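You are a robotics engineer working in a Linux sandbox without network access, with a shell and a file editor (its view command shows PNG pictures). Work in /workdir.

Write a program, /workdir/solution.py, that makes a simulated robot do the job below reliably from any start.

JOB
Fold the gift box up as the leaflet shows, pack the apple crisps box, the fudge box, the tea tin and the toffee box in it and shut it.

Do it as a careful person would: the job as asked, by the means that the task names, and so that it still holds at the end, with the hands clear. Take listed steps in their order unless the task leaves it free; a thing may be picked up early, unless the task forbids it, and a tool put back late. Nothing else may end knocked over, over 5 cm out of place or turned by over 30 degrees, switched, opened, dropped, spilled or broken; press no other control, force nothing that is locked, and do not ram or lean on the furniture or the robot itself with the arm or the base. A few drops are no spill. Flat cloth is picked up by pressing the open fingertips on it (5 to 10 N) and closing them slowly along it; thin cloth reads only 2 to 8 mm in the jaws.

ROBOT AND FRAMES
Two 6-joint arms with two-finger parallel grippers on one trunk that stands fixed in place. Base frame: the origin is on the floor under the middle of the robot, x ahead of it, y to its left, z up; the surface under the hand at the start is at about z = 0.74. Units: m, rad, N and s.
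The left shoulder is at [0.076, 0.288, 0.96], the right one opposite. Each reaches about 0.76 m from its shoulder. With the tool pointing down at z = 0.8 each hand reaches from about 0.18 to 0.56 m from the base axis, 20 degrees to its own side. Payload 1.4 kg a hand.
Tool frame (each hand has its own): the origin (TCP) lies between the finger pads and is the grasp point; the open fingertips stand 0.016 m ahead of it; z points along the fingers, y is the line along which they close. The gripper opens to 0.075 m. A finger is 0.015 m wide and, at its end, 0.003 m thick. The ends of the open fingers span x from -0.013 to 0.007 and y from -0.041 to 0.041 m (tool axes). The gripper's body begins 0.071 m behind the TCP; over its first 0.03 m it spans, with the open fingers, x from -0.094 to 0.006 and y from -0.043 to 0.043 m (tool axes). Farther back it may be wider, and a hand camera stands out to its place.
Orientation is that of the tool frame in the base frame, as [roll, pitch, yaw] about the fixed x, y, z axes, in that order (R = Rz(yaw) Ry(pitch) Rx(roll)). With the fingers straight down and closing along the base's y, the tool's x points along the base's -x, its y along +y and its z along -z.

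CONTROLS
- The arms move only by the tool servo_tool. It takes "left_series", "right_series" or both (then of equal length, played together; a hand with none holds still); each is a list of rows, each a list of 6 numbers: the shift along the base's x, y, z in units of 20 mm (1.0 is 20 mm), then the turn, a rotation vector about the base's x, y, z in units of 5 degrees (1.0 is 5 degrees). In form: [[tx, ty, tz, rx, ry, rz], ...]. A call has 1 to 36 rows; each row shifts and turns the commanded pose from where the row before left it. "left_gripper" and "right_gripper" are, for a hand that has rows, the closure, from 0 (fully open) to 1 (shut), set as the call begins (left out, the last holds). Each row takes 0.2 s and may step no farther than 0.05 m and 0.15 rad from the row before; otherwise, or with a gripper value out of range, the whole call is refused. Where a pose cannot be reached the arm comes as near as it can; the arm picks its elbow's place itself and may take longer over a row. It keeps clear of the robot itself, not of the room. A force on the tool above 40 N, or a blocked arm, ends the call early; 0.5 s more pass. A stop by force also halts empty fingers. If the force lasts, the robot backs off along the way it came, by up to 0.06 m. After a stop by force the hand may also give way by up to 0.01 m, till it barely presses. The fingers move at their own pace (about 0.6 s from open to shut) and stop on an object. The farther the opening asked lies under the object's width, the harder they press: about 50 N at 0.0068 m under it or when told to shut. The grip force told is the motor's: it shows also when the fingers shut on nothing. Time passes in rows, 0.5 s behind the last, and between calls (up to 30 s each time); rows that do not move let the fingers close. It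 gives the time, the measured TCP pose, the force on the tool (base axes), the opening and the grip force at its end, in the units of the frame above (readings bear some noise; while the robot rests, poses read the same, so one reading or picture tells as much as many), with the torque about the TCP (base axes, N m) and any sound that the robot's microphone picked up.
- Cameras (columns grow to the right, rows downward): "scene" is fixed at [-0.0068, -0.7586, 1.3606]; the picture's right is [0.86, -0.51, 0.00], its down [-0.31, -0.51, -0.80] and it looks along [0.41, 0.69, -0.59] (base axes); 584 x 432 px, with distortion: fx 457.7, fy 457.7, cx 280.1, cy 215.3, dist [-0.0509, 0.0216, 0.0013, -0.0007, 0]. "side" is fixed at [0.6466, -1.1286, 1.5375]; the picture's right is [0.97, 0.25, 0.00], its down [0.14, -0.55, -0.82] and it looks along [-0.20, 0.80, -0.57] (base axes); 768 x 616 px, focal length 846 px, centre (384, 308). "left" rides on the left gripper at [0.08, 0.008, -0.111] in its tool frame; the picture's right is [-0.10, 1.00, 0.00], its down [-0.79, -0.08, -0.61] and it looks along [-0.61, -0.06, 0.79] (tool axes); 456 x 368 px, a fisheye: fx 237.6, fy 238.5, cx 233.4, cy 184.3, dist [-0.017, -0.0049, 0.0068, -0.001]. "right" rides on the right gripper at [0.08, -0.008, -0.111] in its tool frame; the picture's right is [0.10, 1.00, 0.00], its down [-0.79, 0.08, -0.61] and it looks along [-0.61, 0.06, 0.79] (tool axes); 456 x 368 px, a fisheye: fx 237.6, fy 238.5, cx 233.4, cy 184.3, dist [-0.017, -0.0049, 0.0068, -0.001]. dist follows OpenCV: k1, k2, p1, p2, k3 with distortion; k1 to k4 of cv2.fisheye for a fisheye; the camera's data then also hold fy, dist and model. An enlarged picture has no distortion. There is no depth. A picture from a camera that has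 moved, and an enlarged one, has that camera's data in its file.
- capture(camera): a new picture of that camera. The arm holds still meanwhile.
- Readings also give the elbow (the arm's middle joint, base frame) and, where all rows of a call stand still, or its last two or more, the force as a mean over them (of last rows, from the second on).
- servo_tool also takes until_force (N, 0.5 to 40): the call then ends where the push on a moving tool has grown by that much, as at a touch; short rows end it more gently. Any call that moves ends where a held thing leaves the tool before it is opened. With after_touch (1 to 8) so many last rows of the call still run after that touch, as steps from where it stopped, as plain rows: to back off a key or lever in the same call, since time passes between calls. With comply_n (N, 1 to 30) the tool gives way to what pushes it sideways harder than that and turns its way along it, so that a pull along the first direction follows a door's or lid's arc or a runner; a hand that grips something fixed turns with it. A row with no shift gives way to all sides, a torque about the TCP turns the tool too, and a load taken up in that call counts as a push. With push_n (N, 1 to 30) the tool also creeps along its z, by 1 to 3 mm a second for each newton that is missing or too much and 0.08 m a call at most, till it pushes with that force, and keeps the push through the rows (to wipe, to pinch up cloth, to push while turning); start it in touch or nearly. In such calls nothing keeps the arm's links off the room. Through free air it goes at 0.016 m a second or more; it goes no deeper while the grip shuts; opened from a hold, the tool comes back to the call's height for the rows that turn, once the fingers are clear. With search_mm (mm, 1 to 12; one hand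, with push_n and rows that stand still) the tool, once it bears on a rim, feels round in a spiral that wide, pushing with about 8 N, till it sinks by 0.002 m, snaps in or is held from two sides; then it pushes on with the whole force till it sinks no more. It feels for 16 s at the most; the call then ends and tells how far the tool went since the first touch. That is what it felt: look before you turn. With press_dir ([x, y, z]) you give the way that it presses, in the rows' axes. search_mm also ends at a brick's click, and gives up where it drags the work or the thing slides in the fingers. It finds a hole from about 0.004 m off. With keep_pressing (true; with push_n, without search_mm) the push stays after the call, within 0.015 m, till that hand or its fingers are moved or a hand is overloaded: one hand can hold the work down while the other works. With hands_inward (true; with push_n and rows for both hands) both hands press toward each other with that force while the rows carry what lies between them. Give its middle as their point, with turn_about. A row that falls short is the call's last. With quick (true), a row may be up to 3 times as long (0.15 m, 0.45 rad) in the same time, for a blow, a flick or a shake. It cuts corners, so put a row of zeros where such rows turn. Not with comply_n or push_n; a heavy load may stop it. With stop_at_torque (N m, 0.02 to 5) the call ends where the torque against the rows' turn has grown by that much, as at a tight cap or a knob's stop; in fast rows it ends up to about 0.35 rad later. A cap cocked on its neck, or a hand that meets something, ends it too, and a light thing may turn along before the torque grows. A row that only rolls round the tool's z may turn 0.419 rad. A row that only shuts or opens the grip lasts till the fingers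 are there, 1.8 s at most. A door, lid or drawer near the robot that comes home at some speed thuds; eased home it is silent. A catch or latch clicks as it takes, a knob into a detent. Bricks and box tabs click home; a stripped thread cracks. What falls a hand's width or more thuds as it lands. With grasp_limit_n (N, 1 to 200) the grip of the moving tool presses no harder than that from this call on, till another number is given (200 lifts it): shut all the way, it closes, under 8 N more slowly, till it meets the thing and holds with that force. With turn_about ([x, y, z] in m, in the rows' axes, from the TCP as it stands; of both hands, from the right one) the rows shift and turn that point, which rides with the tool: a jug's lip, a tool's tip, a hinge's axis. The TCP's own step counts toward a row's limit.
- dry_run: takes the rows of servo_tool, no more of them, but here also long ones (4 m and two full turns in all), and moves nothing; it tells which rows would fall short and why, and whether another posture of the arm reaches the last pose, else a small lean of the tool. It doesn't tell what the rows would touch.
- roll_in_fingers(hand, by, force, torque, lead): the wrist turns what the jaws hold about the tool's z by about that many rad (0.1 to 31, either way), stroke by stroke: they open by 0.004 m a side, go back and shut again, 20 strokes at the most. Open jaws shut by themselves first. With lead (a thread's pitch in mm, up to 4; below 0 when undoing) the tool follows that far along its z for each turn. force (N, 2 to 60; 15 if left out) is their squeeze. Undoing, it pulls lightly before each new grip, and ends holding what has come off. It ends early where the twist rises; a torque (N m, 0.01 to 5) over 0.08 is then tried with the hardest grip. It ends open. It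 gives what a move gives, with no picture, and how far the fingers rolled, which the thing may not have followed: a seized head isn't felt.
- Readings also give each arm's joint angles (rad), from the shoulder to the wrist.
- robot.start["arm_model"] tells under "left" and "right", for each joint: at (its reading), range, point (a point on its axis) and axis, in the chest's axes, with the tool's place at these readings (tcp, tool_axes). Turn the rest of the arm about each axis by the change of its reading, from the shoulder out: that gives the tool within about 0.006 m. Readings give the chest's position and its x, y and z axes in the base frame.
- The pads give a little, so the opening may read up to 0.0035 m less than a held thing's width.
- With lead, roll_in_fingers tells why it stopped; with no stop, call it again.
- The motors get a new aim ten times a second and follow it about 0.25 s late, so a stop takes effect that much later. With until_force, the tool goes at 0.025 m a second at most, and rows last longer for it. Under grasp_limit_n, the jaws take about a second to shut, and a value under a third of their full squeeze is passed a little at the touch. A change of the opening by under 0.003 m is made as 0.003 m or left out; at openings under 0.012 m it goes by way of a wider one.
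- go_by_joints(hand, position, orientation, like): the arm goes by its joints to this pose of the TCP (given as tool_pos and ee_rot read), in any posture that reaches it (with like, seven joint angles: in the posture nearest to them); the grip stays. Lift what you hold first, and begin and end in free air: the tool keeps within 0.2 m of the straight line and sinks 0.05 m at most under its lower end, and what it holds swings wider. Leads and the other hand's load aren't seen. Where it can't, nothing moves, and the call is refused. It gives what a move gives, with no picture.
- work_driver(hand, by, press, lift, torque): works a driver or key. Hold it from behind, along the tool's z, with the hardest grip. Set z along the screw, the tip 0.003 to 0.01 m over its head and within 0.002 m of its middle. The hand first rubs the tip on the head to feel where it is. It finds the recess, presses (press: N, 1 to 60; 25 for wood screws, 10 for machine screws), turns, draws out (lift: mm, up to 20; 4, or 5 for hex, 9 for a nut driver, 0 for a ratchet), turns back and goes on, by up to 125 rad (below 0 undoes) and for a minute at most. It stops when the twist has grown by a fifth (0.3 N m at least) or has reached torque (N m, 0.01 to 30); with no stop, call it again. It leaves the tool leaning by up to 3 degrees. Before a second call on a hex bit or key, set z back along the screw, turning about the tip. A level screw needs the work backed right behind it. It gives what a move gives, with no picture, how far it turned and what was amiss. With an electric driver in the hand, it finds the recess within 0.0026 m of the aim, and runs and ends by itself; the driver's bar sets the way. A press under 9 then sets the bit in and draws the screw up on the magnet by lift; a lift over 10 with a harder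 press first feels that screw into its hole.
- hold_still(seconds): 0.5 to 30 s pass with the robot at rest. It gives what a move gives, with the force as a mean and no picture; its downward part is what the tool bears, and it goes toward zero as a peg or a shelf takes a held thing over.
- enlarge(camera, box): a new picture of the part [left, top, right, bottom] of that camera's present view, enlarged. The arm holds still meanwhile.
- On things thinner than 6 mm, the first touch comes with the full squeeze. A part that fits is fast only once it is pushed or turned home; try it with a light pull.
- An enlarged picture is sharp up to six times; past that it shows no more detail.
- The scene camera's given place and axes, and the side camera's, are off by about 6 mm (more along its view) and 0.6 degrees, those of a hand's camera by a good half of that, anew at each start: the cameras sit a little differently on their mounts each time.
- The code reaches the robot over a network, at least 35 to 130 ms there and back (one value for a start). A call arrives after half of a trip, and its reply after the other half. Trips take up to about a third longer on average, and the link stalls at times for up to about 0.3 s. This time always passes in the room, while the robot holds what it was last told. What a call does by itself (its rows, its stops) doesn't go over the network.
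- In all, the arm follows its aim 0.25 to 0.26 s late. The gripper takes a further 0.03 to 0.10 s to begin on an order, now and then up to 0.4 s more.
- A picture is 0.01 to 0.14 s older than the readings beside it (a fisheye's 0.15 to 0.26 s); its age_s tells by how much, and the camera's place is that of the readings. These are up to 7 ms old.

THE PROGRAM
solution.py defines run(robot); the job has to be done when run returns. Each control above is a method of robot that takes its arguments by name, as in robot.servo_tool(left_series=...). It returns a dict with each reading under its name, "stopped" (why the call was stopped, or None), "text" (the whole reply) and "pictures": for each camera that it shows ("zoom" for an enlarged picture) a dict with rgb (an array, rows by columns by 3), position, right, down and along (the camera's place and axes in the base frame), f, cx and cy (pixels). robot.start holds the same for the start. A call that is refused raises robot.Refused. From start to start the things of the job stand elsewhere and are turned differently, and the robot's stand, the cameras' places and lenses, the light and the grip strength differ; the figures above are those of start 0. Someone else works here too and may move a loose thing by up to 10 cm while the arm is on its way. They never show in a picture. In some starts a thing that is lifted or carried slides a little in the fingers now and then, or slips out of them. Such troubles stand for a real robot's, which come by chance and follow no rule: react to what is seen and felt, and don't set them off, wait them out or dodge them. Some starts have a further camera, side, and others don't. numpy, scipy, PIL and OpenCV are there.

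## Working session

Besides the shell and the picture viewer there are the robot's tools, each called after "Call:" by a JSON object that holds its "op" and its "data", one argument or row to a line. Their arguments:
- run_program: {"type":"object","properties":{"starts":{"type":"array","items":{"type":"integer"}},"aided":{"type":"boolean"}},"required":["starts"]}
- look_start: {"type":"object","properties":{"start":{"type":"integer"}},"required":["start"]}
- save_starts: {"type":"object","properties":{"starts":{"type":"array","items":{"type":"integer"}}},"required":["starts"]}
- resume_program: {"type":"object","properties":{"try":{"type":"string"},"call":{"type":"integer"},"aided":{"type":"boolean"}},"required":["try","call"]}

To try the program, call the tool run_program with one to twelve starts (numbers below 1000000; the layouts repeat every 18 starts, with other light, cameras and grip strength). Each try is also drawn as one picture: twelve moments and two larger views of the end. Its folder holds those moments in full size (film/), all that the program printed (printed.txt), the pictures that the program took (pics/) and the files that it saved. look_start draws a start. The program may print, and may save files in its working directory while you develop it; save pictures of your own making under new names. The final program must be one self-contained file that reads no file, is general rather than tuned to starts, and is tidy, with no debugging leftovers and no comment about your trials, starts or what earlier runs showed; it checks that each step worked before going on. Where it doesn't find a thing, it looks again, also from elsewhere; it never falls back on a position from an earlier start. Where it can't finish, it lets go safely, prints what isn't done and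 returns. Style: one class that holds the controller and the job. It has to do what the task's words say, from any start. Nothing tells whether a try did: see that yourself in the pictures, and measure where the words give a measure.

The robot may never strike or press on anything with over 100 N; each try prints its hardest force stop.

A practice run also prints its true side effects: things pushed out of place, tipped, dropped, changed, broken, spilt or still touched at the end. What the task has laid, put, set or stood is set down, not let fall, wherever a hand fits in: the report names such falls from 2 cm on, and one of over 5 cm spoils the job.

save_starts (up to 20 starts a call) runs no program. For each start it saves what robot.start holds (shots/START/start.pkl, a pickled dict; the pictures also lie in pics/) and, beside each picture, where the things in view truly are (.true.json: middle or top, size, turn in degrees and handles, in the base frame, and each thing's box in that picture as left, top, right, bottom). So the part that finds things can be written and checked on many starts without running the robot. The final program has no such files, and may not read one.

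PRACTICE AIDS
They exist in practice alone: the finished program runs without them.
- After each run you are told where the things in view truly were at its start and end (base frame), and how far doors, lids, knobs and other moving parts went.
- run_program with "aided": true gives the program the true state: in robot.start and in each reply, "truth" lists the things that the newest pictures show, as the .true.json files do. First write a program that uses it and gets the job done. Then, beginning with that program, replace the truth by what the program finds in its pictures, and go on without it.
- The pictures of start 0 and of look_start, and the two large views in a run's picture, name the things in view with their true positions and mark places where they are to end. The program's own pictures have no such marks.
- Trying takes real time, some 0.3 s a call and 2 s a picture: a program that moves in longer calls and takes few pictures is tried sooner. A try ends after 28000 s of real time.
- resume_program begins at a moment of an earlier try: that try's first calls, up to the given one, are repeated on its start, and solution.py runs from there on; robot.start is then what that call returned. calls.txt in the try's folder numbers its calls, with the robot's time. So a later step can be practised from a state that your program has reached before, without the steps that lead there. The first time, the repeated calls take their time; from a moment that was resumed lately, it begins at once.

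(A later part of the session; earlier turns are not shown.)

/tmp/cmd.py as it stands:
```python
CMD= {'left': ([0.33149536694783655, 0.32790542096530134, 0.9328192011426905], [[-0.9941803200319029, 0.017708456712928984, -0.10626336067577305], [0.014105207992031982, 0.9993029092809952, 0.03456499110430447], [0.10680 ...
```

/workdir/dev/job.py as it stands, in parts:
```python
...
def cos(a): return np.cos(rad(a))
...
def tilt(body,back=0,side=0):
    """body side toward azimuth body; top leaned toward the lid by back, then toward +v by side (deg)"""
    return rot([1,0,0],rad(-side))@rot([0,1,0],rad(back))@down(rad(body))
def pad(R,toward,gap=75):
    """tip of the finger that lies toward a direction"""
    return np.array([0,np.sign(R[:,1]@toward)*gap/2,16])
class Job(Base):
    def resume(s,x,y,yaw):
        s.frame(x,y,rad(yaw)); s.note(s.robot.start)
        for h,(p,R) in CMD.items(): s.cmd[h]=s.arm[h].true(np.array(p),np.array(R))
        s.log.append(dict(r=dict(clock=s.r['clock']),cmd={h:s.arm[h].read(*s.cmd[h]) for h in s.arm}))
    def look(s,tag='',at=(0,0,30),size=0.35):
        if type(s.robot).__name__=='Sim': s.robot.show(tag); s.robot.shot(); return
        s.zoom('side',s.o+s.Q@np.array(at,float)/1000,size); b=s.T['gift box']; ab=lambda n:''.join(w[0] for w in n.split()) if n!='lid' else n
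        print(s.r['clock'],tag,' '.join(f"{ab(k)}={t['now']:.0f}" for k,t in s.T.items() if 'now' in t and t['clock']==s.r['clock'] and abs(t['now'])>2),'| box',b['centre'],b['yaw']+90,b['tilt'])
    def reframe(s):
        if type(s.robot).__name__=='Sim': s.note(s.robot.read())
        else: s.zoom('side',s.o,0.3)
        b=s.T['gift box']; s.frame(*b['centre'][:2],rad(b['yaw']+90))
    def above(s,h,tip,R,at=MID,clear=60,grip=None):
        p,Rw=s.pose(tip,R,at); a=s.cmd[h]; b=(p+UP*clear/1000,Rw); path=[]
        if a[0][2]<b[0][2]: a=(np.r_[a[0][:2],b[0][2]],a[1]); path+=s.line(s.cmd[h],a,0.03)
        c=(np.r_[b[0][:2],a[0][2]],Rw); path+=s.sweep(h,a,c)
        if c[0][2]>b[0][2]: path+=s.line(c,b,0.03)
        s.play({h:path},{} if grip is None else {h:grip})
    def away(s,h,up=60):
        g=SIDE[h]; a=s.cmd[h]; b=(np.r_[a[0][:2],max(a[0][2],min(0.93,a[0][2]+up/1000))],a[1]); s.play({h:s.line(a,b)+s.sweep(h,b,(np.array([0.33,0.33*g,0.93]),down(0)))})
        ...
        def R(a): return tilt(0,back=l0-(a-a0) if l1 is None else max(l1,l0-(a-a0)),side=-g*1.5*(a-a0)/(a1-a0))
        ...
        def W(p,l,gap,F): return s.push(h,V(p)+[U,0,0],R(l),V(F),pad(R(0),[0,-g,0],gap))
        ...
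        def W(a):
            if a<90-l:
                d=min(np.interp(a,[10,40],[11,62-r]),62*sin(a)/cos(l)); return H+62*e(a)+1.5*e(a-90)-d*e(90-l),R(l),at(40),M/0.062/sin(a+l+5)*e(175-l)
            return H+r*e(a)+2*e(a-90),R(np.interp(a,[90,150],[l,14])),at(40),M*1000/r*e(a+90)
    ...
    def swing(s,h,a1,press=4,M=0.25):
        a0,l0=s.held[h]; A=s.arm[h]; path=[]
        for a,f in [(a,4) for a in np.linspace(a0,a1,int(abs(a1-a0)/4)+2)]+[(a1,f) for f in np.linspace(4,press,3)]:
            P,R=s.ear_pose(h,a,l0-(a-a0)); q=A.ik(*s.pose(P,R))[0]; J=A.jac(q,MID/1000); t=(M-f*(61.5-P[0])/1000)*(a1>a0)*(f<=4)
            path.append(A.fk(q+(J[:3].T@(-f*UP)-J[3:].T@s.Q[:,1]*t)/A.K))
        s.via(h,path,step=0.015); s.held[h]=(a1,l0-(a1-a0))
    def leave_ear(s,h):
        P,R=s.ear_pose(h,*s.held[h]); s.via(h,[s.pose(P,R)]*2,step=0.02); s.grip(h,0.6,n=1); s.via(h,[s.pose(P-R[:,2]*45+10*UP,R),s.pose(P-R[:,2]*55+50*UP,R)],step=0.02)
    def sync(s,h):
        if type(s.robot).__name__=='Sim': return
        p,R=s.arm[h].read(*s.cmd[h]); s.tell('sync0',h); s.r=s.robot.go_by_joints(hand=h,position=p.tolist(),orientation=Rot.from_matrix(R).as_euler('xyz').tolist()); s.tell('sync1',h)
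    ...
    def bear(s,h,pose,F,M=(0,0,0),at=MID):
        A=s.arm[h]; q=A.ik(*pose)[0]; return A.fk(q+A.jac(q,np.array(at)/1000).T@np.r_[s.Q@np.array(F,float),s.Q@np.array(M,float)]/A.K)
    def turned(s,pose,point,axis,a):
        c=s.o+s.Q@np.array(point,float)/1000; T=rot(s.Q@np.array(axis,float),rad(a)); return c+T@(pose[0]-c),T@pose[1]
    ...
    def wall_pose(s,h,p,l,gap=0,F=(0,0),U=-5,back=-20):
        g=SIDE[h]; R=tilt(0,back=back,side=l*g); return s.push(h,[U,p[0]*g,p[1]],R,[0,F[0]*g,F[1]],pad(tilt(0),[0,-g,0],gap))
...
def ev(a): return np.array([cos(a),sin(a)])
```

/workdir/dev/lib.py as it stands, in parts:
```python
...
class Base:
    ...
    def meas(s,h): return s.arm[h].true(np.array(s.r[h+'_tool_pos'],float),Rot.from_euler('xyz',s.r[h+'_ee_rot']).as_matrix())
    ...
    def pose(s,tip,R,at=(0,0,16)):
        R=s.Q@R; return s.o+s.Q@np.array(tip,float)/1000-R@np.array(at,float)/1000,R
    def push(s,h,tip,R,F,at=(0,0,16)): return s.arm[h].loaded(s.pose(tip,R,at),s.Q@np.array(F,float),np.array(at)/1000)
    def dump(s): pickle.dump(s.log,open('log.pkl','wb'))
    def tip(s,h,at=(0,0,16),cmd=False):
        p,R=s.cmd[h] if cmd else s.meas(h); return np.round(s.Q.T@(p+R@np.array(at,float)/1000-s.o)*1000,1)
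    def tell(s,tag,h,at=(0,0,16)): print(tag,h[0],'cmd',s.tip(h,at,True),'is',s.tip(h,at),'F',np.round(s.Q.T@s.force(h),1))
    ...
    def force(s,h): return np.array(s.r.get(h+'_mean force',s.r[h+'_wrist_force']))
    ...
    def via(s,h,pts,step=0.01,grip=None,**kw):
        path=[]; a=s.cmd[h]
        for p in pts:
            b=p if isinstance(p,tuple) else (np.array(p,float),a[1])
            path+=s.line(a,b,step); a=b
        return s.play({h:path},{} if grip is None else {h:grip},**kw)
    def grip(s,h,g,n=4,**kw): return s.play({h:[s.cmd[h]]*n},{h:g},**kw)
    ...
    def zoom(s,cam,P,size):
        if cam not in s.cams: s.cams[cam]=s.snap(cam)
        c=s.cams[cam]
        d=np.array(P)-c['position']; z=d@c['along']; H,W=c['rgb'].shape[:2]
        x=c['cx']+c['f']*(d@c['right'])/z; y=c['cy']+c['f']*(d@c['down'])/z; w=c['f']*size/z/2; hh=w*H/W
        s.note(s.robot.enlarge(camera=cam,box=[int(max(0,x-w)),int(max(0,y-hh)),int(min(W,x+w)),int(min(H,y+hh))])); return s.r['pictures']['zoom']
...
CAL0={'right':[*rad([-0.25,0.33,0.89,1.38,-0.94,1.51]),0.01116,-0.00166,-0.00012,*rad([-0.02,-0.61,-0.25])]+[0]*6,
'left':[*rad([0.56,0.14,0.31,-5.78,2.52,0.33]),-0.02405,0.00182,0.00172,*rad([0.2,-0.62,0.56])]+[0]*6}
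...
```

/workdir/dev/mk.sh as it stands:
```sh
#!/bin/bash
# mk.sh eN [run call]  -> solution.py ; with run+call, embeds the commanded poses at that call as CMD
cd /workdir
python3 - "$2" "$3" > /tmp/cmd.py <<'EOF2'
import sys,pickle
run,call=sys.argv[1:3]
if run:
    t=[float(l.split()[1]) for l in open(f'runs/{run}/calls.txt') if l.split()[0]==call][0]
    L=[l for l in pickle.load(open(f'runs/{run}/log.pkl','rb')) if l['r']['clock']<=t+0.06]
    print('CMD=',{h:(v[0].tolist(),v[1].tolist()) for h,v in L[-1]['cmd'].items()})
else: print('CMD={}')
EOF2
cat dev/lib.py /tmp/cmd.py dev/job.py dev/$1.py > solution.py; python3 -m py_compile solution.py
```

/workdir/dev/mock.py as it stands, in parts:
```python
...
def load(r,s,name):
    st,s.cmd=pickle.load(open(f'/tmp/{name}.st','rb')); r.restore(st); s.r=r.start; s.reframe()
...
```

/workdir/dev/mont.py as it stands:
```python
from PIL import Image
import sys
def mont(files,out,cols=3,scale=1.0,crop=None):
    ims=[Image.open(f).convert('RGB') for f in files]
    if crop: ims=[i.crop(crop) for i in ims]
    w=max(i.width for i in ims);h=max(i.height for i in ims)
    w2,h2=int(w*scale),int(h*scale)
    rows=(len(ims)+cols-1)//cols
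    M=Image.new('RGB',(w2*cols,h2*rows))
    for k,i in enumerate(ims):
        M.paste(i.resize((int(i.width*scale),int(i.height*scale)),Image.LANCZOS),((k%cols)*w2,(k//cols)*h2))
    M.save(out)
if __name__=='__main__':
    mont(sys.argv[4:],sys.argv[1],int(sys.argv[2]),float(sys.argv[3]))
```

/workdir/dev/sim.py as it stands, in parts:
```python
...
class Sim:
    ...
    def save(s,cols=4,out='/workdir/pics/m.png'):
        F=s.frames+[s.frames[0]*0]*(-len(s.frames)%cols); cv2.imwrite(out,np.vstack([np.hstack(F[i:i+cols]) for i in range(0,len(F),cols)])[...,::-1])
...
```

View /workdir/pics/m.png

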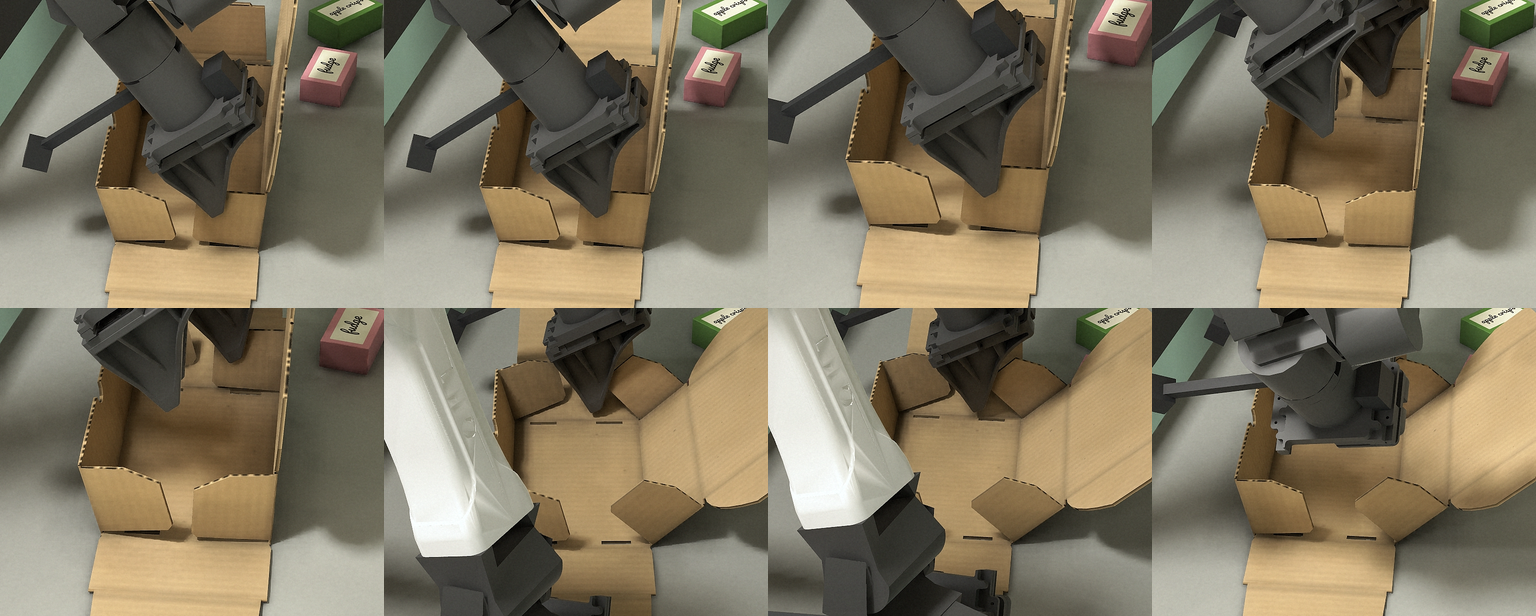

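```bash
cd /workdir && python3 - <<'E'
import pickle,numpy as np
for l in pickle.load(open('runs/040_start0/log.pkl','rb')):
    r=l['r']
    if 354<r['clock']<376: print(r['clock'],r['left_opening'],r['left_grip_force'],r['left_tool_pos'],r['left_ee_rot'],r['left_wrist_force'],np.round(l['cmd']['left'][0],4),r['stopped'])
E
```

```text
355.7 0.0412 0.1 [0.3728, 0.0712, 0.8396] [3.031, 0.536, -3.028] [-2.2, 3.9, 0.4] [0.3754 0.07   0.8383] None
357.5 0.0412 0.0 [0.387, 0.0689, 0.7878] [3.034, 0.539, -3.023] [-2.2, 2.8, 0.5] [0.3886 0.0683 0.7869] None
359.2 0.0024 49.3 [0.3861, 0.0679, 0.7872] [3.026, 0.534, -3.044] [-0.4, -0.4, 1.1] [0.3886 0.0683 0.7869] None
361.0 0.0024 49.0 [0.386, 0.0691, 0.7827] [3.021, 0.529, -3.03] [0.7, -1.5, 5.7] [0.357  0.0868 0.7607] None
362.6 0.0024 48.8 [0.385, 0.0696, 0.7814] [3.021, 0.525, -3.03] [-0.8, 0.7, 5.9] [0.357  0.0868 0.7607] None
363.6 0.0024 48.6 [0.385, 0.0695, 0.7814] [3.021, 0.525, -3.03] [-0.2, -0.6, 6.2] [0.357  0.0868 0.7607] None
365.4 0.0024 48.6 [0.385, 0.0695, 0.7814] [3.021, 0.525, -3.03] [-0.6, 0.9, 6.6] [0.357  0.0868 0.7607] None
368.8 0.0024 49.1 [0.385, 0.0695, 0.7814] [3.021, 0.525, -3.03] [0.2, 0.2, 5.3] [0.357  0.0868 0.7607] None
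370.6 0.0012 43.8 [0.3662, 0.0845, 0.7598] [3.103, 0.454, -2.986] [1.9, -2.4, 3.4] [0.3495 0.0959 0.7526] None
371.9 0.0008 43.0 [0.3662, 0.0841, 0.7599] [3.105, 0.454, -2.985] [1.8, -2.6, 1.3] [0.3495 0.0959 0.7526] None
374.0 0.0008 43.4 [0.3646, 0.0817, 0.7635] [2.978, 0.441, -3.048] [-0.6, 1.6, 3.1] [0.3539 0.0889 0.7563] None
```

```bash
cd /workdir
cat > dev/e32.py <<'E'
def run(robot,cal=CAL0):
    s=Job(robot,cal); s.resume(.379,-.045,9); o='left'; g=-1
    H=s.meas(o); T=lambda a:s.bear(o,s.turned(H,[0,-105*g,0],[g,0,0],a),[0,0,-10],[g*a*0.02,0,0]); s.tell('start',o)
    for a in(0,1,2,3,4,5,6,7):
        s.via(o,[T(a)]*2); s.tell(a,o); print(s.r['left_opening'],s.r['left_grip_force'],s.r['left_torque'])
        if a%2: s.look('',(20,100,30),0.15)
        if s.r['left_opening']<0.0015: break
E
bash dev/mk.sh e32 040_start0 219
```

```text
(no output)
```

Call:
{"op": "resume_program", "data": {
  "try": "040_start0",
  "call": 219,
  "aided": true
}}

```text
start 0: the program ran to its end; ended at 374 s after 13 calls; force stops 0; side effects: gift box left back ear is still touched; picture: runs/041_start0/film.png
truly, at the start (base frame, m): gift box middle [0.342, -0.112, 0.741], turned -74.0 degrees; apple crisps box middle [0.467, 0.264, 0.755], turned 56.0 degrees; gift box inside top [0.346, -0.111, 0.743], turned -74.0 degrees; fudge box middle [0.469, 0.147, 0.753], turned 85.0 degrees; tea tin middle [0.338, -0.477, 0.756], turned -158.0 degrees; toffee box middle [0.572, -0.274, 0.752], turned 176.0 degrees; gift box left wall top middle [0.296, 0.052, 0.741], turned to 0.0 degrees (shut 90.0, open 0.0); gift box left inner wall middle [0.287, 0.085, 0.741], turned to 0.0 degrees (shut 90.0, open 0.0); gift box left outer wall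 middle [0.306, 0.018, 0.741], turned to 0.0 degrees (shut 90.0, open 0.0); gift box left back ear middle [0.396, 0.036, 0.741], turned to 0.0 degrees (shut 90.0, open 0.0); gift box left front ear middle [0.219, -0.014, 0.741], turned to -0.0 degrees (shut 90.0, open 0.0); gift box right front ear middle [0.287, -0.259, 0.741], turned to -0.0 degrees (shut 90.0, open 0.0); gift box right outer wall middle [0.378, -0.242, 0.741], turned to 0.0 degrees (shut 90.0, open 0.0); gift box left lid wing middle [0.489, 0.049, 0.741], turned to 0.0 degrees (shut 90.0, open 0.0); gift box right wall top middle [0.387, -0.275, 0.741], turned to 0.0 degrees (shut 90.0, open 0.0); gift box back wall middle [0.431, -0.087, 0.741], turned to -0.0 degrees (shut 90.0, open 0.0)
truly, at the end (base frame, m): gift box middle [0.379, -0.044, 0.752], turned -81.0 degrees; apple crisps box middle [0.467, 0.264, 0.755], turned 56.0 degrees; gift box inside top [0.383, -0.044, 0.754], turned -81.0 degrees; fudge box middle [0.469, 0.147, 0.753], turned 85.0 degrees; tea tin middle [0.338, -0.477, 0.756], turned -158.0 degrees; toffee box middle [0.572, -0.274, 0.752], turned 176.0 degrees; gift box left back ear middle [0.397, 0.063, 0.773], turned to 89.9 degrees (shut 90.0, open 0.0); gift box left outer wall middle [0.358, 0.083, 0.76], turned to 40.9 degrees (shut 90.0, open 0.0); gift box left wall top middle [0.354, 0.111, 0.78], turned to 1.3 degrees (shut 90.0, open 0.0); gift box left front ear middle [0.318, 0.059, 0.776], turned to 70.8 degrees (shut 90.0, open 0.0); gift box left inner wall middle [0.349, 0.138, 0.801], turned to 1.3 degrees (shut 90.0, open 0.0); gift box right front ear middle [0.354, -0.151, 0.799], turned to 78.7 degrees (shut 90.0, open 0.0); gift box right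 lid wing middle [0.463, -0.134, 0.887], turned to 0.0 degrees (shut 90.0, open 0.0); gift box left lid wing middle [0.425, 0.093, 0.863], turned to 0.0 degrees (shut 90.0, open 0.0); gift box right back ear middle [0.43, -0.135, 0.794], turned to 86.0 degrees (shut 90.0, open 0.0); gift box back wall middle [0.441, -0.031, 0.784], turned to 87.4 degrees (shut 90.0, open 0.0)
truly, parts that move: gift box left wall top turns from 90 (shut) to 0 (open) degrees: 0 at the start, 0 to 6.6 on the way, 1.3 at the end; gift box left inner wall turns from 90 (shut) to 0 (open) degrees: 0 at the start, 0 to 5.8 on the way, 1.3 at the end; gift box left outer wall turns from 90 (shut) to 0 (open) degrees: 0 at the start, 0 to 88.4 on the way, 40.9 at the end; gift box left back ear turns from 90 (shut) to 0 (open) degrees: 0 at the start, 0 to 90.3 on the way, 89.9 at the end; gift box left front ear turns from 90 (shut) to 0 (open) degrees: -0 at the start, -0 to 89.1 on the way, 70.8 at the end; gift box right front ear turns from 90 (shut) to 0 (open) degrees: -0 at the start, -0 to 78.7 on the way, 78.7 at the end; gift box right outer wall turns from 90 (shut) to 0 (open) degrees: 0 at the start, 0 to 7.3 on the way, 0.7 at the end; gift box left lid wing turns from 90 (shut) to 0 (open) degrees: 0 at the start, 0 to 0 on the way, 0 at the end
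start l cmd [ -1.8 124.8   8.8] is [ 24.7 102.9  33.1] F [ 0.8 -0.5  6.6]
0 l cmd [ -4.8 127.4   4.1] is [ 24.9 102.9  33.1] F [-0.3 -1.1  9.8]
0.0024 49.0 [-0.14, -0.3, -0.03]
1 l cmd [ -5.2 128.3   4. ] is [ 24.9 103.3  32.9] F [-0.6 -1.5  8.9]
0.0024 48.7 [0.09, -0.27, -0.02]
367.6  lbe=90 low=41 lfe=71 rfe=79 bw=88 rbe=86 | box [0.379, -0.045, 0.742] 9.0 0
2 l cmd [ -5.6 129.3   3.9] is [ 25.1 103.6  32.8] F [ 0.5 -1.8  8.5]
0.0024 48.1 [0.09, -0.34, 0.0]
3 l cmd [ -6.  130.2   3.7] is [ 24.9 104.   32.8] F [-0.3 -1.9  9.2]
0.0024 49.1 [0.08, -0.3, -0.01]
369.7  lbe=90 low=41 lfe=71 rfe=79 bw=88 rbe=86 | box [0.379, -0.045, 0.745] 9.0 2
4 l cmd [ -6.4 131.1   3.5] is [ 24.9 105.3  32.6] F [ 0.6 -0.4  7.3]
0.0024 49.1 [0.05, -0.29, -0.05]
5 l cmd [ -6.7 132.    3.3] is [ 25.  105.5  32.7] F [-0.8 -1.2  9.9]
0.0024 49.0 [0.01, -0.37, 0.02]
371.8  lbe=90 low=41 lfe=71 rfe=79 bw=88 rbe=86 | box [0.379, -0.045, 0.748] 9.0 4
6 l cmd [ -7.1 132.9   3.1] is [ 25.3 106.3  32.9] F [-0.3 -0.7  9.2]
0.0024 48.7 [0.05, -0.31, -0.03]
7 l cmd [ -7.5 133.8   2.9] is [ 25.6 106.8  33.1] F [ 0.5 -0.2  9.9]
0.0024 49.0 [0.0, -0.28, 0.0]
373.9  lbe=90 low=41 lfe=71 rfe=79 bw=87 rbe=86 | box [0.379, -0.044, 0.752] 9.0 6
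```

```bash
cd /workdir && python3 dev/mont.py pics/m.png 4 0.5 $(ls $(ls -d runs/* | tail -1)/pics/*_zoom.png | tail -4)
```

```text
(no output)
```

View /workdir/pics/m.png

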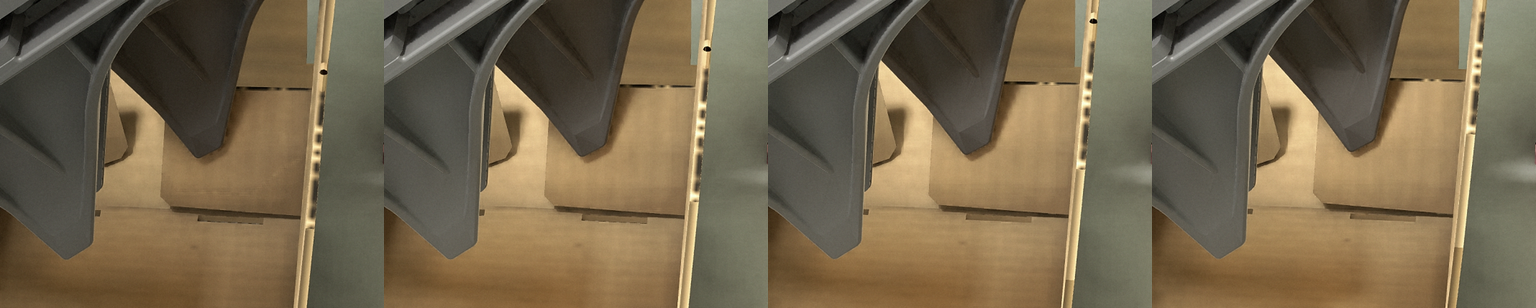

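```bash
cd /workdir && cat >> dev/job.py <<'E'
class Job(Job):
    def seat(s,h,lean=-32):
        g=SIDE[h]; R=tilt(0,back=lean); P=lambda z:np.array([9,g*100,z]); z=s.tip(h)[2]
        s.via(h,[s.push(h,P(z),R,[0,0,-7])]*2); s.grip(h,1,n=2,grasp_limit_n=10)
        for f in(8,10,12):
            s.via(h,[s.push(h,P(z-4),R,[0,0,-f])]*2); s.tell('slid',h)
            if s.tip(h)[2]<z-12: break
        s.grip(h,1,n=2,grasp_limit_n=200); s.via(h,[s.push(h,P(s.tip(h)[2]),R,[0,0,-12])]*2); s.look('seated')
    def clamp(s,h,lean=-32):
        g=SIDE[h]; R=tilt(0,back=lean); P=lambda z,d=0:np.array([9,g*(100+d),z])
        s.above(h,P(30,7)-R[:,2]*45,R,grip=0.5,clear=25); s.via(h,[s.pose(P(30,7),R)]*2+[s.pose(P(30,3),R)],step=0.015)
        s.grip(h,1,n=4,grasp_limit_n=10); s.look('light'); s.seat(h)
    def roll(s,h,M=0.135,r=46,look=True,seat=True):
        g=SIDE[h]; W=lambda *a:s.wall_pose(h,*a); A=lambda a,r=64+r:np.array([103,1.5])+r*ev(a)+3*ev(a-90); B=lambda f:np.array([103-f/180*7,65])+r*ev(90+f)+2.5*ev(f); L=lambda t:s.look(t,(0,90*g,40),0.25)
        s.above(h,[-5,250*g,40],tilt(0,-20,45*g),grip=1,clear=70)
        s.via(h,[W([250,40],45),W(A(22),45)]+[W(A(a),np.interp(a,[48,74],[45,35]),0,1.3*ev(a+90)*min(1,(a-22)/25)) for a in range(29,75,5)],step=0.015); s.tell('74',h); L('roll')
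        s.via(h,[W(A(74),35,52,1.3*ev(164))]*2+[W(A(a),35,52,1.3*ev(a+90)) for a in(80,85,90)],grip=1-52/75,step=0.015); L('90')
        if seat: s.seat(OTHER[h])
        s.via(h,[W(B(f),35,52,M*1000/r*ev(180+f)) for f in(*range(10,91,10),90,90)],step=0.015); s.tell('f90',h,pad(tilt(0),[0,-g,0],52)); L('roll')
        for f,l,F in((105,30,(-1.2,-3)),(120,24,(-1.5,-3)),(135,17,(-1.8,-3)),(150,10,(-1.8,-3)),(165,4,(-1.2,-3)),(178,0,(-0.5,-3))):
            p=B(f); gap=(104.5-p[0])/cos(l)
            s.via(h,[W(p,l,gap,F)]*2,grip=1-gap/75,step=0.015,grasp_limit_n=200) or s.via(h,[W(p,l,gap,F)]*2); look and L('f%d'%f); print('    ',s.r[h+'_opening'],round(gap),s.tip(h),np.round(s.Q.T@s.force(h),1))
        s.grip(h,1); L('shut'); print(s.r[h+'_opening'])
E
cat > dev/e33.py <<'E'
def run(robot,cal=CAL0):
    s=Job(robot,cal); s.resume(.379,-.045,9); s.held={'left':(86,-33)}
    s.swing('left',91,7); s.look('91'); s.clamp('right'); s.leave_ear('left'); s.look('alone'); s.reframe(); s.dump()
    if s.T['back wall']['now']<80: return
    s.roll('left'); s.dump(); s.via('left',[s.pose(s.tip('left'),tilt(0,-20))]*2); s.grip('left',0.6); s.look('open'); s.dump()
E
bash dev/mk.sh e33 040_start0 219
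```

```text
(no output)
```

Call:
{"op": "resume_program", "data": {
  "try": "040_start0",
  "call": 219,
  "aided": true
}}

```text
start 0: the program ran to its end; ended at 419 s after 52 calls; force stops 0; side effects: gift box right front ear is still touched; gift box right back ear is still touched; gift box left inner is still touched; picture: runs/042_start0/film.png
truly, at the start (base frame, m): gift box middle [0.342, -0.112, 0.741], turned -74.0 degrees; apple crisps box middle [0.467, 0.264, 0.755], turned 56.0 degrees; gift box inside top [0.346, -0.111, 0.743], turned -74.0 degrees; fudge box middle [0.469, 0.147, 0.753], turned 85.0 degrees; tea tin middle [0.338, -0.477, 0.756], turned -158.0 degrees; toffee box middle [0.572, -0.274, 0.752], turned 176.0 degrees; gift box left wall top middle [0.296, 0.052, 0.741], turned to 0.0 degrees (shut 90.0, open 0.0); gift box left inner wall middle [0.287, 0.085, 0.741], turned to 0.0 degrees (shut 90.0, open 0.0); gift box left outer wall middle [0.306, 0.018, 0.741], turned to 0.0 degrees (shut 90.0, open 0.0); gift box left back ear middle [0.396, 0.036, 0.741], turned to 0.0 degrees (shut 90.0, open 0.0); gift box left front ear middle [0.219, -0.014, 0.741], turned to -0.0 degrees (shut 90.0, open 0.0); gift box right front ear middle [0.287, -0.259, 0.741], turned to -0.0 degrees (shut 90.0, open 0.0); gift box right outer wall middle [0.378, -0.242, 0.741], turned to 0.0 degrees (shut 90.0, open 0.0); gift box left lid wing middle [0.489, 0.049, 0.741], turned to 0.0 degrees (shut 90.0, open 0.0); gift box right wall top middle [0.387, -0.275, 0.741], turned to 0.0 degrees (shut 90.0, open 0.0); gift box back wall middle [0.431, -0.087, 0.741], turned to -0.0 degrees (shut 90.0, open 0.0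)
truly, at the end (base frame, m): gift box middle [0.379, -0.047, 0.742], turned -81.0 degrees; apple crisps box middle [0.467, 0.264, 0.755], turned 56.0 degrees; gift box inside top [0.383, -0.046, 0.743], turned -81.0 degrees; fudge box middle [0.469, 0.147, 0.753], turned 85.0 degrees; tea tin middle [0.338, -0.477, 0.756], turned -158.0 degrees; toffee box middle [0.572, -0.274, 0.752], turned 176.0 degrees; gift box left inner wall middle [0.366, 0.037, 0.783], turned to 116.3 degrees (shut 90.0, open 0.0); gift box left outer wall middle [0.363, 0.056, 0.773], turned to 89.6 degrees (shut 90.0, open 0.0); gift box left wall top middle [0.363, 0.054, 0.807], turned to 36.1 degrees (shut 90.0, open 0.0); gift box left front ear middle [0.324, 0.046, 0.776], turned to 89.5 degrees (shut 90.0, open 0.0); gift box right back ear middle [0.428, -0.139, 0.771], turned to 91.4 degrees (shut 90.0, open 0.0); gift box right front ear middle [0.356, -0.151, 0.776], turned to 91.5 degrees (shut 90.0, open 0.0); gift box left back ear middle [0.396, 0.058, 0.771], turned to 89.6 degrees (shut 90.0, open 0.0); gift box right outer wall middle [0.401, -0.18, 0.742], turned to 0.6 degrees (shut 90.0, open 0.0); gift box right wall top middle [0.407, -0.214, 0.742], turned to 0.9 degrees (shut 90.0, open 0.0); gift box right lid wing middle [0.457, -0.151, 0.865], turned to 0.0 degrees (shut 90.0, open 0.0)
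truly, parts that move: gift box left wall top turns from 90 (shut) to 0 (open) degrees: 0 at the start, 0 to 54.5 on the way, 36.1 at the end; gift box left inner wall turns from 90 (shut) to 0 (open) degrees: 0 at the start, 0 to 124.9 on the way, 116.3 at the end; gift box left outer wall turns from 90 (shut) to 0 (open) degrees: 0 at the start, 0 to 90.5 on the way, 89.6 at the end; gift box left back ear turns from 90 (shut) to 0 (open) degrees: 0 at the start, 0 to 91.1 on the way, 89.6 at the end; gift box left front ear turns from 90 (shut) to 0 (open) degrees: -0 at the start, -0 to 91 on the way, 89.5 at the end; gift box right front ear turns from 90 (shut) to 0 (open) degrees: -0 at the start, -0 to 91.7 on the way, 91.5 at the end; gift box right outer wall turns from 90 (shut) to 0 (open) degrees: 0 at the start, 0 to 0.7 on the way, 0.6 at the end; gift box left lid wing turns from 90 (shut) to 0 (open) degrees: 0 at the start, -4.4 to 0 on the way, -3.2 at the end
367.8 91 lbe=89 low=41 lfe=71 rfe=79 bw=92 rbe=86 | box [0.379, -0.045, 0.742] 9.0 0
374.8 light lbe=89 low=41 lfe=71 rfe=90 rbe=91 | box [0.379, -0.046, 0.742] 9.0 0
slid r cmd [ -26.9 -109.6    1.6] is [  7.6 -99.9  27.2] F [-2.1  0.3 12.2]
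slid r cmd [ -36.2 -112.    -3.6] is [   7.3 -100.    26.9] F [-0.9  0.9 11.8]
slid r cmd [ -45.6 -114.6   -8.5] is [   6.5 -100.1   26.3] F [-3.3 -0.6 14.4]
382.7 seated lbe=89 low=41 lfe=71 rfe=91 rbe=92 | box [0.379, -0.046, 0.742] 9.0 0
386.8 alone lfe=71 rfe=91 rbe=92 | box [0.379, -0.046, 0.742] 9.0 0
74 l cmd [ -3.3 130.  112.1] is [ -5.9 134.9 108.2] F [2.5 1.  0.5]
393.8 roll low=73 lwt=3 lfe=84 liw=3 rfe=91 rbe=92 | box [0.379, -0.046, 0.742] 9.0 0
395.6 90 lbe=89 low=84 lwt=8 lfe=88 liw=8 llw=-4 rfe=91 rbe=92 | box [0.379, -0.046, 0.742] 9.0 0
slid r cmd [ -27.  -109.5   -1.6] is [  8.  -99.6  26.8] F [-2.7 -0.4 15.9]
slid r cmd [ -36.3 -112.    -6.7] is [  7.8 -99.4  26.4] F [-3.7 -1.  15.2]
slid r cmd [ -45.7 -114.5  -11.5] is [  7.1 -99.4  22.4] F [-0.9  1.1 13.4]
403.9 seated lbe=89 low=84 lwt=8 lfe=88 liw=8 llw=-4 rfe=92 rbe=92 | box [0.379, -0.046, 0.742] 9.0 0
f90 l cmd [-13.9  65.9  51.1] is [-6.1 62.4 66.8] F [-1.   4.6  7.2]
406.8 roll lbe=91 low=90 lwt=13 lfe=91 liw=85 llw=-4 rfe=91 rbe=92 | box [0.379, -0.046, 0.741] 9.0 0
408.4 f105 lbe=91 low=90 lwt=12 lfe=91 liw=102 llw=-3 rfe=91 rbe=92 | box [0.379, -0.047, 0.741] 9.0 0
     0.0584 59 [-7.2 83.6 39.8] [-0.4  1.2  3. ]
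410.0 f120 lbe=90 low=90 lwt=12 lfe=91 liw=111 rfe=91 rbe=92 fw=76 | box [0.379, -0.047, 0.741] 9.0 0
     0.0516 52 [-6.7 81.5 35. ] [0.1 1.2 2.4]
411.1 f135 lbe=90 low=90 lwt=15 lfe=90 liw=118 rfe=92 rbe=92 | box [0.379, -0.047, 0.741] 10.0 0
     0.0424 43 [-7.3 84.  31.9] [-1.7  2.8  5.3]
412.1 f150 lbe=90 low=90 lwt=22 lfe=90 liw=117 rfe=92 rbe=92 | box [0.379, -0.047, 0.741] 10.0 0
     0.0368 33 [-6.8 85.7 31.3] [-1.8  4.   6.3]
413.3 f165 lbe=90 low=90 lwt=30 lfe=90 liw=118 rfe=92 rbe=92 | box [0.379, -0.047, 0.741] 9.0 0
     0.0304 22 [-6.  88.8 29.8] [-0.1  1.9  8.3]
414.5 f178 lbe=90 low=90 lwt=39 lfe=90 liw=120 rfe=92 rbe=92 | box [0.379, -0.047, 0.741] 9.0 0
     0.0228 13 [-5.5 93.3 28.3] [-4.3  4.3  7.7]
416.5 shut lbe=90 low=90 lwt=53 lfe=90 liw=125 rfe=92 rbe=92 | box [0.379, -0.047, 0.741] 9.0 0
0.0088
419.4 open lbe=90 low=90 lwt=36 lfe=90 liw=116 rfe=92 rbe=91 | box [0.379, -0.047, 0.742] 9.0 0
```

```bash
cd /workdir
cat >> dev/job.py <<'E'
    def angles(s,tag):
        for at in((-62,0,45),(62,0,45)): s.zoom('side',s.o+s.Q@np.array(at,float)/1000,0.05)
        print('  ',tag,[(k,s.T[k]['now'],s.T[k]['clock']) for k in('front wall','back wall') if k in s.T])
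    def clamp(s,h,lean=-36,N=12):
        g=SIDE[h]; R=tilt(0,back=lean); P=lambda t,d=0:np.array([6+10*t,g*(100+d),20-15*t])
        s.above(h,P(0,5)-R[:,2]*55,R,grip=0.56,clear=25); s.via(h,[s.pose(P(0,5),R)]*2+[s.pose(P(0,1),R)],step=0.015)
        s.grip(h,1,n=4,grasp_limit_n=N); s.tell('light',h); print(s.r[h+'_grip_force'])
        for t,f in((0.2,7),(0.5,10),(0.8,12),(1,13),(1,16)):
            s.via(h,[s.push(h,P(t),R,[0.25*f,0,-f])]*2,step=0.012); s.tell('slid',h); s.angles(t)
            if s.tip(h)[2]<9: break
        s.grip(h,1,n=2,grasp_limit_n=200); s.via(h,[s.push(h,s.tip(h)*[1,0,1]+[0,100*g,0],R,[0,0,-10])]*2); s.look('seated')
E
cat > dev/e33.py <<'E'
def run(robot,cal=CAL0):
    s=Job(robot,cal); s.resume(.379,-.045,9); s.held={'left':(86,-33)}
    s.swing('left',91,7); s.clamp('right'); s.leave_ear('left'); s.angles('alone'); s.reframe(); s.dump()
    if min(s.T[k]['now'] for k in('back wall','front wall'))<84: return
    s.roll('left',seat=False); s.dump(); s.angles('rolled'); s.via('left',[s.pose(s.tip('left'),tilt(0,-20))]*2); s.grip('left',0.6); s.look('open'); s.dump()
E
bash dev/mk.sh e33 040_start0 219
```

```text
(no output)
```

Call:
{"op": "resume_program", "data": {
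  "try": "040_start0",
  "call": 219,
  "aided": true
}}

```text
start 0: the program crashed; ended at 385 s after 23 calls; force stops 0; side effects: gift box is still touched; gift box right front ear is still touched; gift box right back ear is still touched; picture: runs/043_start0/film.png
truly, at the start (base frame, m): gift box middle [0.342, -0.112, 0.741], turned -74.0 degrees; apple crisps box middle [0.467, 0.264, 0.755], turned 56.0 degrees; gift box inside top [0.346, -0.111, 0.743], turned -74.0 degrees; fudge box middle [0.469, 0.147, 0.753], turned 85.0 degrees; tea tin middle [0.338, -0.477, 0.756], turned -158.0 degrees; toffee box middle [0.572, -0.274, 0.752], turned 176.0 degrees; gift box left wall top middle [0.296, 0.052, 0.741], turned to 0.0 degrees (shut 90.0, open 0.0); gift box left inner wall middle [0.287, 0.085, 0.741], turned to 0.0 degrees (shut 90.0, open 0.0); gift box left outer wall middle [0.306, 0.018, 0.741], turned to 0.0 degrees (shut 90.0, open 0.0); gift box left back ear middle [0.396, 0.036, 0.741], turned to 0.0 degrees (shut 90.0, open 0.0); gift box left front ear middle [0.219, -0.014, 0.741], turned to -0.0 degrees (shut 90.0, open 0.0); gift box right front ear middle [0.287, -0.259, 0.741], turned to -0.0 degrees (shut 90.0, open 0.0); gift box right outer wall middle [0.378, -0.242, 0.741], turned to 0.0 degrees (shut 90.0, open 0.0); gift box left lid wing middle [0.489, 0.049, 0.741], turned to 0.0 degrees (shut 90.0, open 0.0); gift box right wall top middle [0.387, -0.275, 0.741], turned to 0.0 degrees (shut 90.0, open 0.0); gift box back wall middle [0.431, -0.087, 0.741], turned to -0.0 degrees (shut 90.0, open 0.0)
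truly, at the end (base frame, m): gift box middle [0.379, -0.045, 0.742], turned -80.0 degrees; apple crisps box middle [0.467, 0.264, 0.755], turned 56.0 degrees; gift box inside top [0.383, -0.045, 0.743], turned -80.0 degrees; fudge box middle [0.469, 0.147, 0.753], turned 85.0 degrees; tea tin middle [0.338, -0.477, 0.756], turned -158.0 degrees; toffee box middle [0.572, -0.274, 0.752], turned 176.0 degrees; gift box right back ear middle [0.428, -0.138, 0.771], turned to 91.2 degrees (shut 90.0, open 0.0); gift box right outer wall middle [0.402, -0.178, 0.742], turned to 0.6 degrees (shut 90.0, open 0.0); gift box right front ear middle [0.355, -0.15, 0.777], turned to 91.4 degrees (shut 90.0, open 0.0); gift box right wall top middle [0.407, -0.213, 0.742], turned to 0.9 degrees (shut 90.0, open 0.0); gift box left lid wing middle [0.417, 0.078, 0.865], turned to -0.3 degrees (shut 90.0, open 0.0); gift box left front ear middle [0.319, 0.055, 0.777], turned to 70.7 degrees (shut 90.0, open 0.0); gift box right inner wall middle [0.413, -0.247, 0.743], turned to 0.0 degrees (shut 90.0, open 0.0); gift box left inner wall middle [0.349, 0.134, 0.804], turned to 1.3 degrees (shut 90.0, open 0.0); gift box left wall top middle [0.353, 0.108, 0.782], turned to 1.3 degrees (shut 90.0, open 0.0); gift box back wall middle [0.439, -0.035, 0.773], turned to 92.2 degrees (shut 90.0, open 0.0)
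truly, parts that move: gift box left wall top turns from 90 (shut) to 0 (open) degrees: 0 at the start, 0 to 1.3 on the way, 1.3 at the end; gift box left inner wall turns from 90 (shut) to 0 (open) degrees: 0 at the start, 0 to 1.4 on the way, 1.3 at the end; gift box left outer wall turns from 90 (shut) to 0 (open) degrees: 0 at the start, 0 to 40.9 on the way, 37.6 at the end; gift box left back ear turns from 90 (shut) to 0 (open) degrees: 0 at the start, 0 to 90.3 on the way, 88.9 at the end; gift box left front ear turns from 90 (shut) to 0 (open) degrees: -0 at the start, -0 to 70.8 on the way, 70.7 at the end; gift box right front ear turns from 90 (shut) to 0 (open) degrees: -0 at the start, -0 to 91.4 on the way, 91.4 at the end; gift box right outer wall turns from 90 (shut) to 0 (open) degrees: 0 at the start, 0 to 0.7 on the way, 0.6 at the end; gift box left lid wing turns from 90 (shut) to 0 (open) degrees: 0 at the start, -0.3 to 0 on the way, -0.3 at the end
light r cmd [   6. -101.   20.] is [   5.8 -101.6   18.8] F [-0.7 -0.5 -0. ]
11.2
slid r cmd [ -11.2 -106.5    0.8] is [   5.6 -101.2   17.3] F [-3.1 -0.8  9.1]
   0.2 [('back wall', 87.4, 365.6)]
slid r cmd [ -16.8 -109.4  -10.2] is [   6.9 -100.8   11.4] F [-3.7  0.1 11.1]
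   0.5 [('back wall', 87.4, 365.6)]
slid r cmd [ -19.7 -111.2  -18.9] is [   8.6 -100.9    4.9] F [-3.5 -0.1 13.9]
   0.8 [('back wall', 87.4, 365.6)]
380.7 seated lbe=89 low=38 lfe=71 rfe=91 rbe=91 | box [0.379, -0.045, 0.741] 10.0 0
   alone [('back wall', 92.2, 384.8)]
Traceback (most recent call last):
  File "solution.py", line 481, in run
    if min(s.T[k]['now'] for k in('back wall','front wall'))<84: return
       ~~~^^^^^^^^^^^^^^^^^^^^^^^^^^^^^^^^^^^^^^^^^^^^^^^^^^
  File "solution.py", line 481, in <genexpr>
    if min(s.T[k]['now'] for k in('back wall','front wall'))<84: return
           ~~~^^^
KeyError: 'front wall'
```

```bash
cd /workdir; python3 - <<'E'
from PIL import Image
a=Image.open('start0/pics/000_right.png').convert('RGB').crop((100,130,370,368)).resize((810,714),Image.LANCZOS)
b=Image.open(sorted(__import__('glob').glob('runs/041_start0/pics/*_zoom.png'))[-1]).convert('RGB')
m=Image.new('RGB',(810+b.width,714)); m.paste(a,(0,0)); m.paste(b,(810,0)); m.save('pics/m.png')
E
```

```text
(no output)
```

View /workdir/pics/m.png

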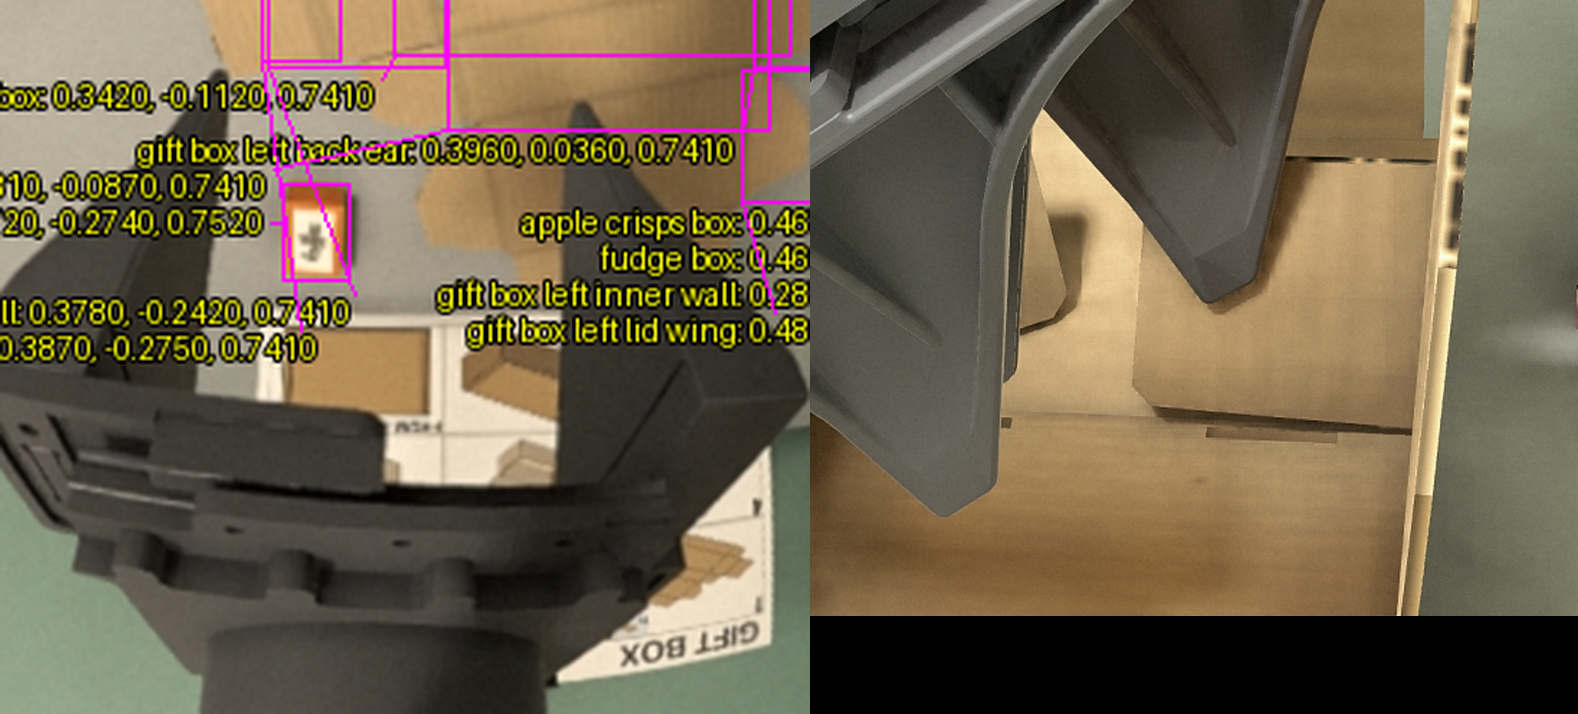

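```bash
cd /workdir && cat > dev/e34.py <<'E'
def run(robot,cal=CAL0):
    s=Job(robot,cal); s.resume(.382,-.044,8); h='left'; R=tilt(0,back=-36); s.away(h); s.sync(h); s.reframe()
    s.above(h,np.array([24,106,14])-R[:,2]*55,R,grip=0.56,clear=25)
    for u in(24,18,14,10,6,2,-3,-10):
        s.via(h,[s.pose([u,106,14],R)]*2+[s.pose([u,100,14],R)],grip=0.56,step=0.015); s.grip(h,1,n=5,grasp_limit_n=12); a=s.r['left_opening']; t=s.tip(h)
        s.grip(h,1,n=3,grasp_limit_n=200); print(u,t,a,s.r['left_opening'])
        if u in(14,6): s.look('',(0,100,30),0.12)
        s.grip(h,0.56,n=2)
E
bash dev/mk.sh e34 031_start0 166
```

```text
(no output)
```

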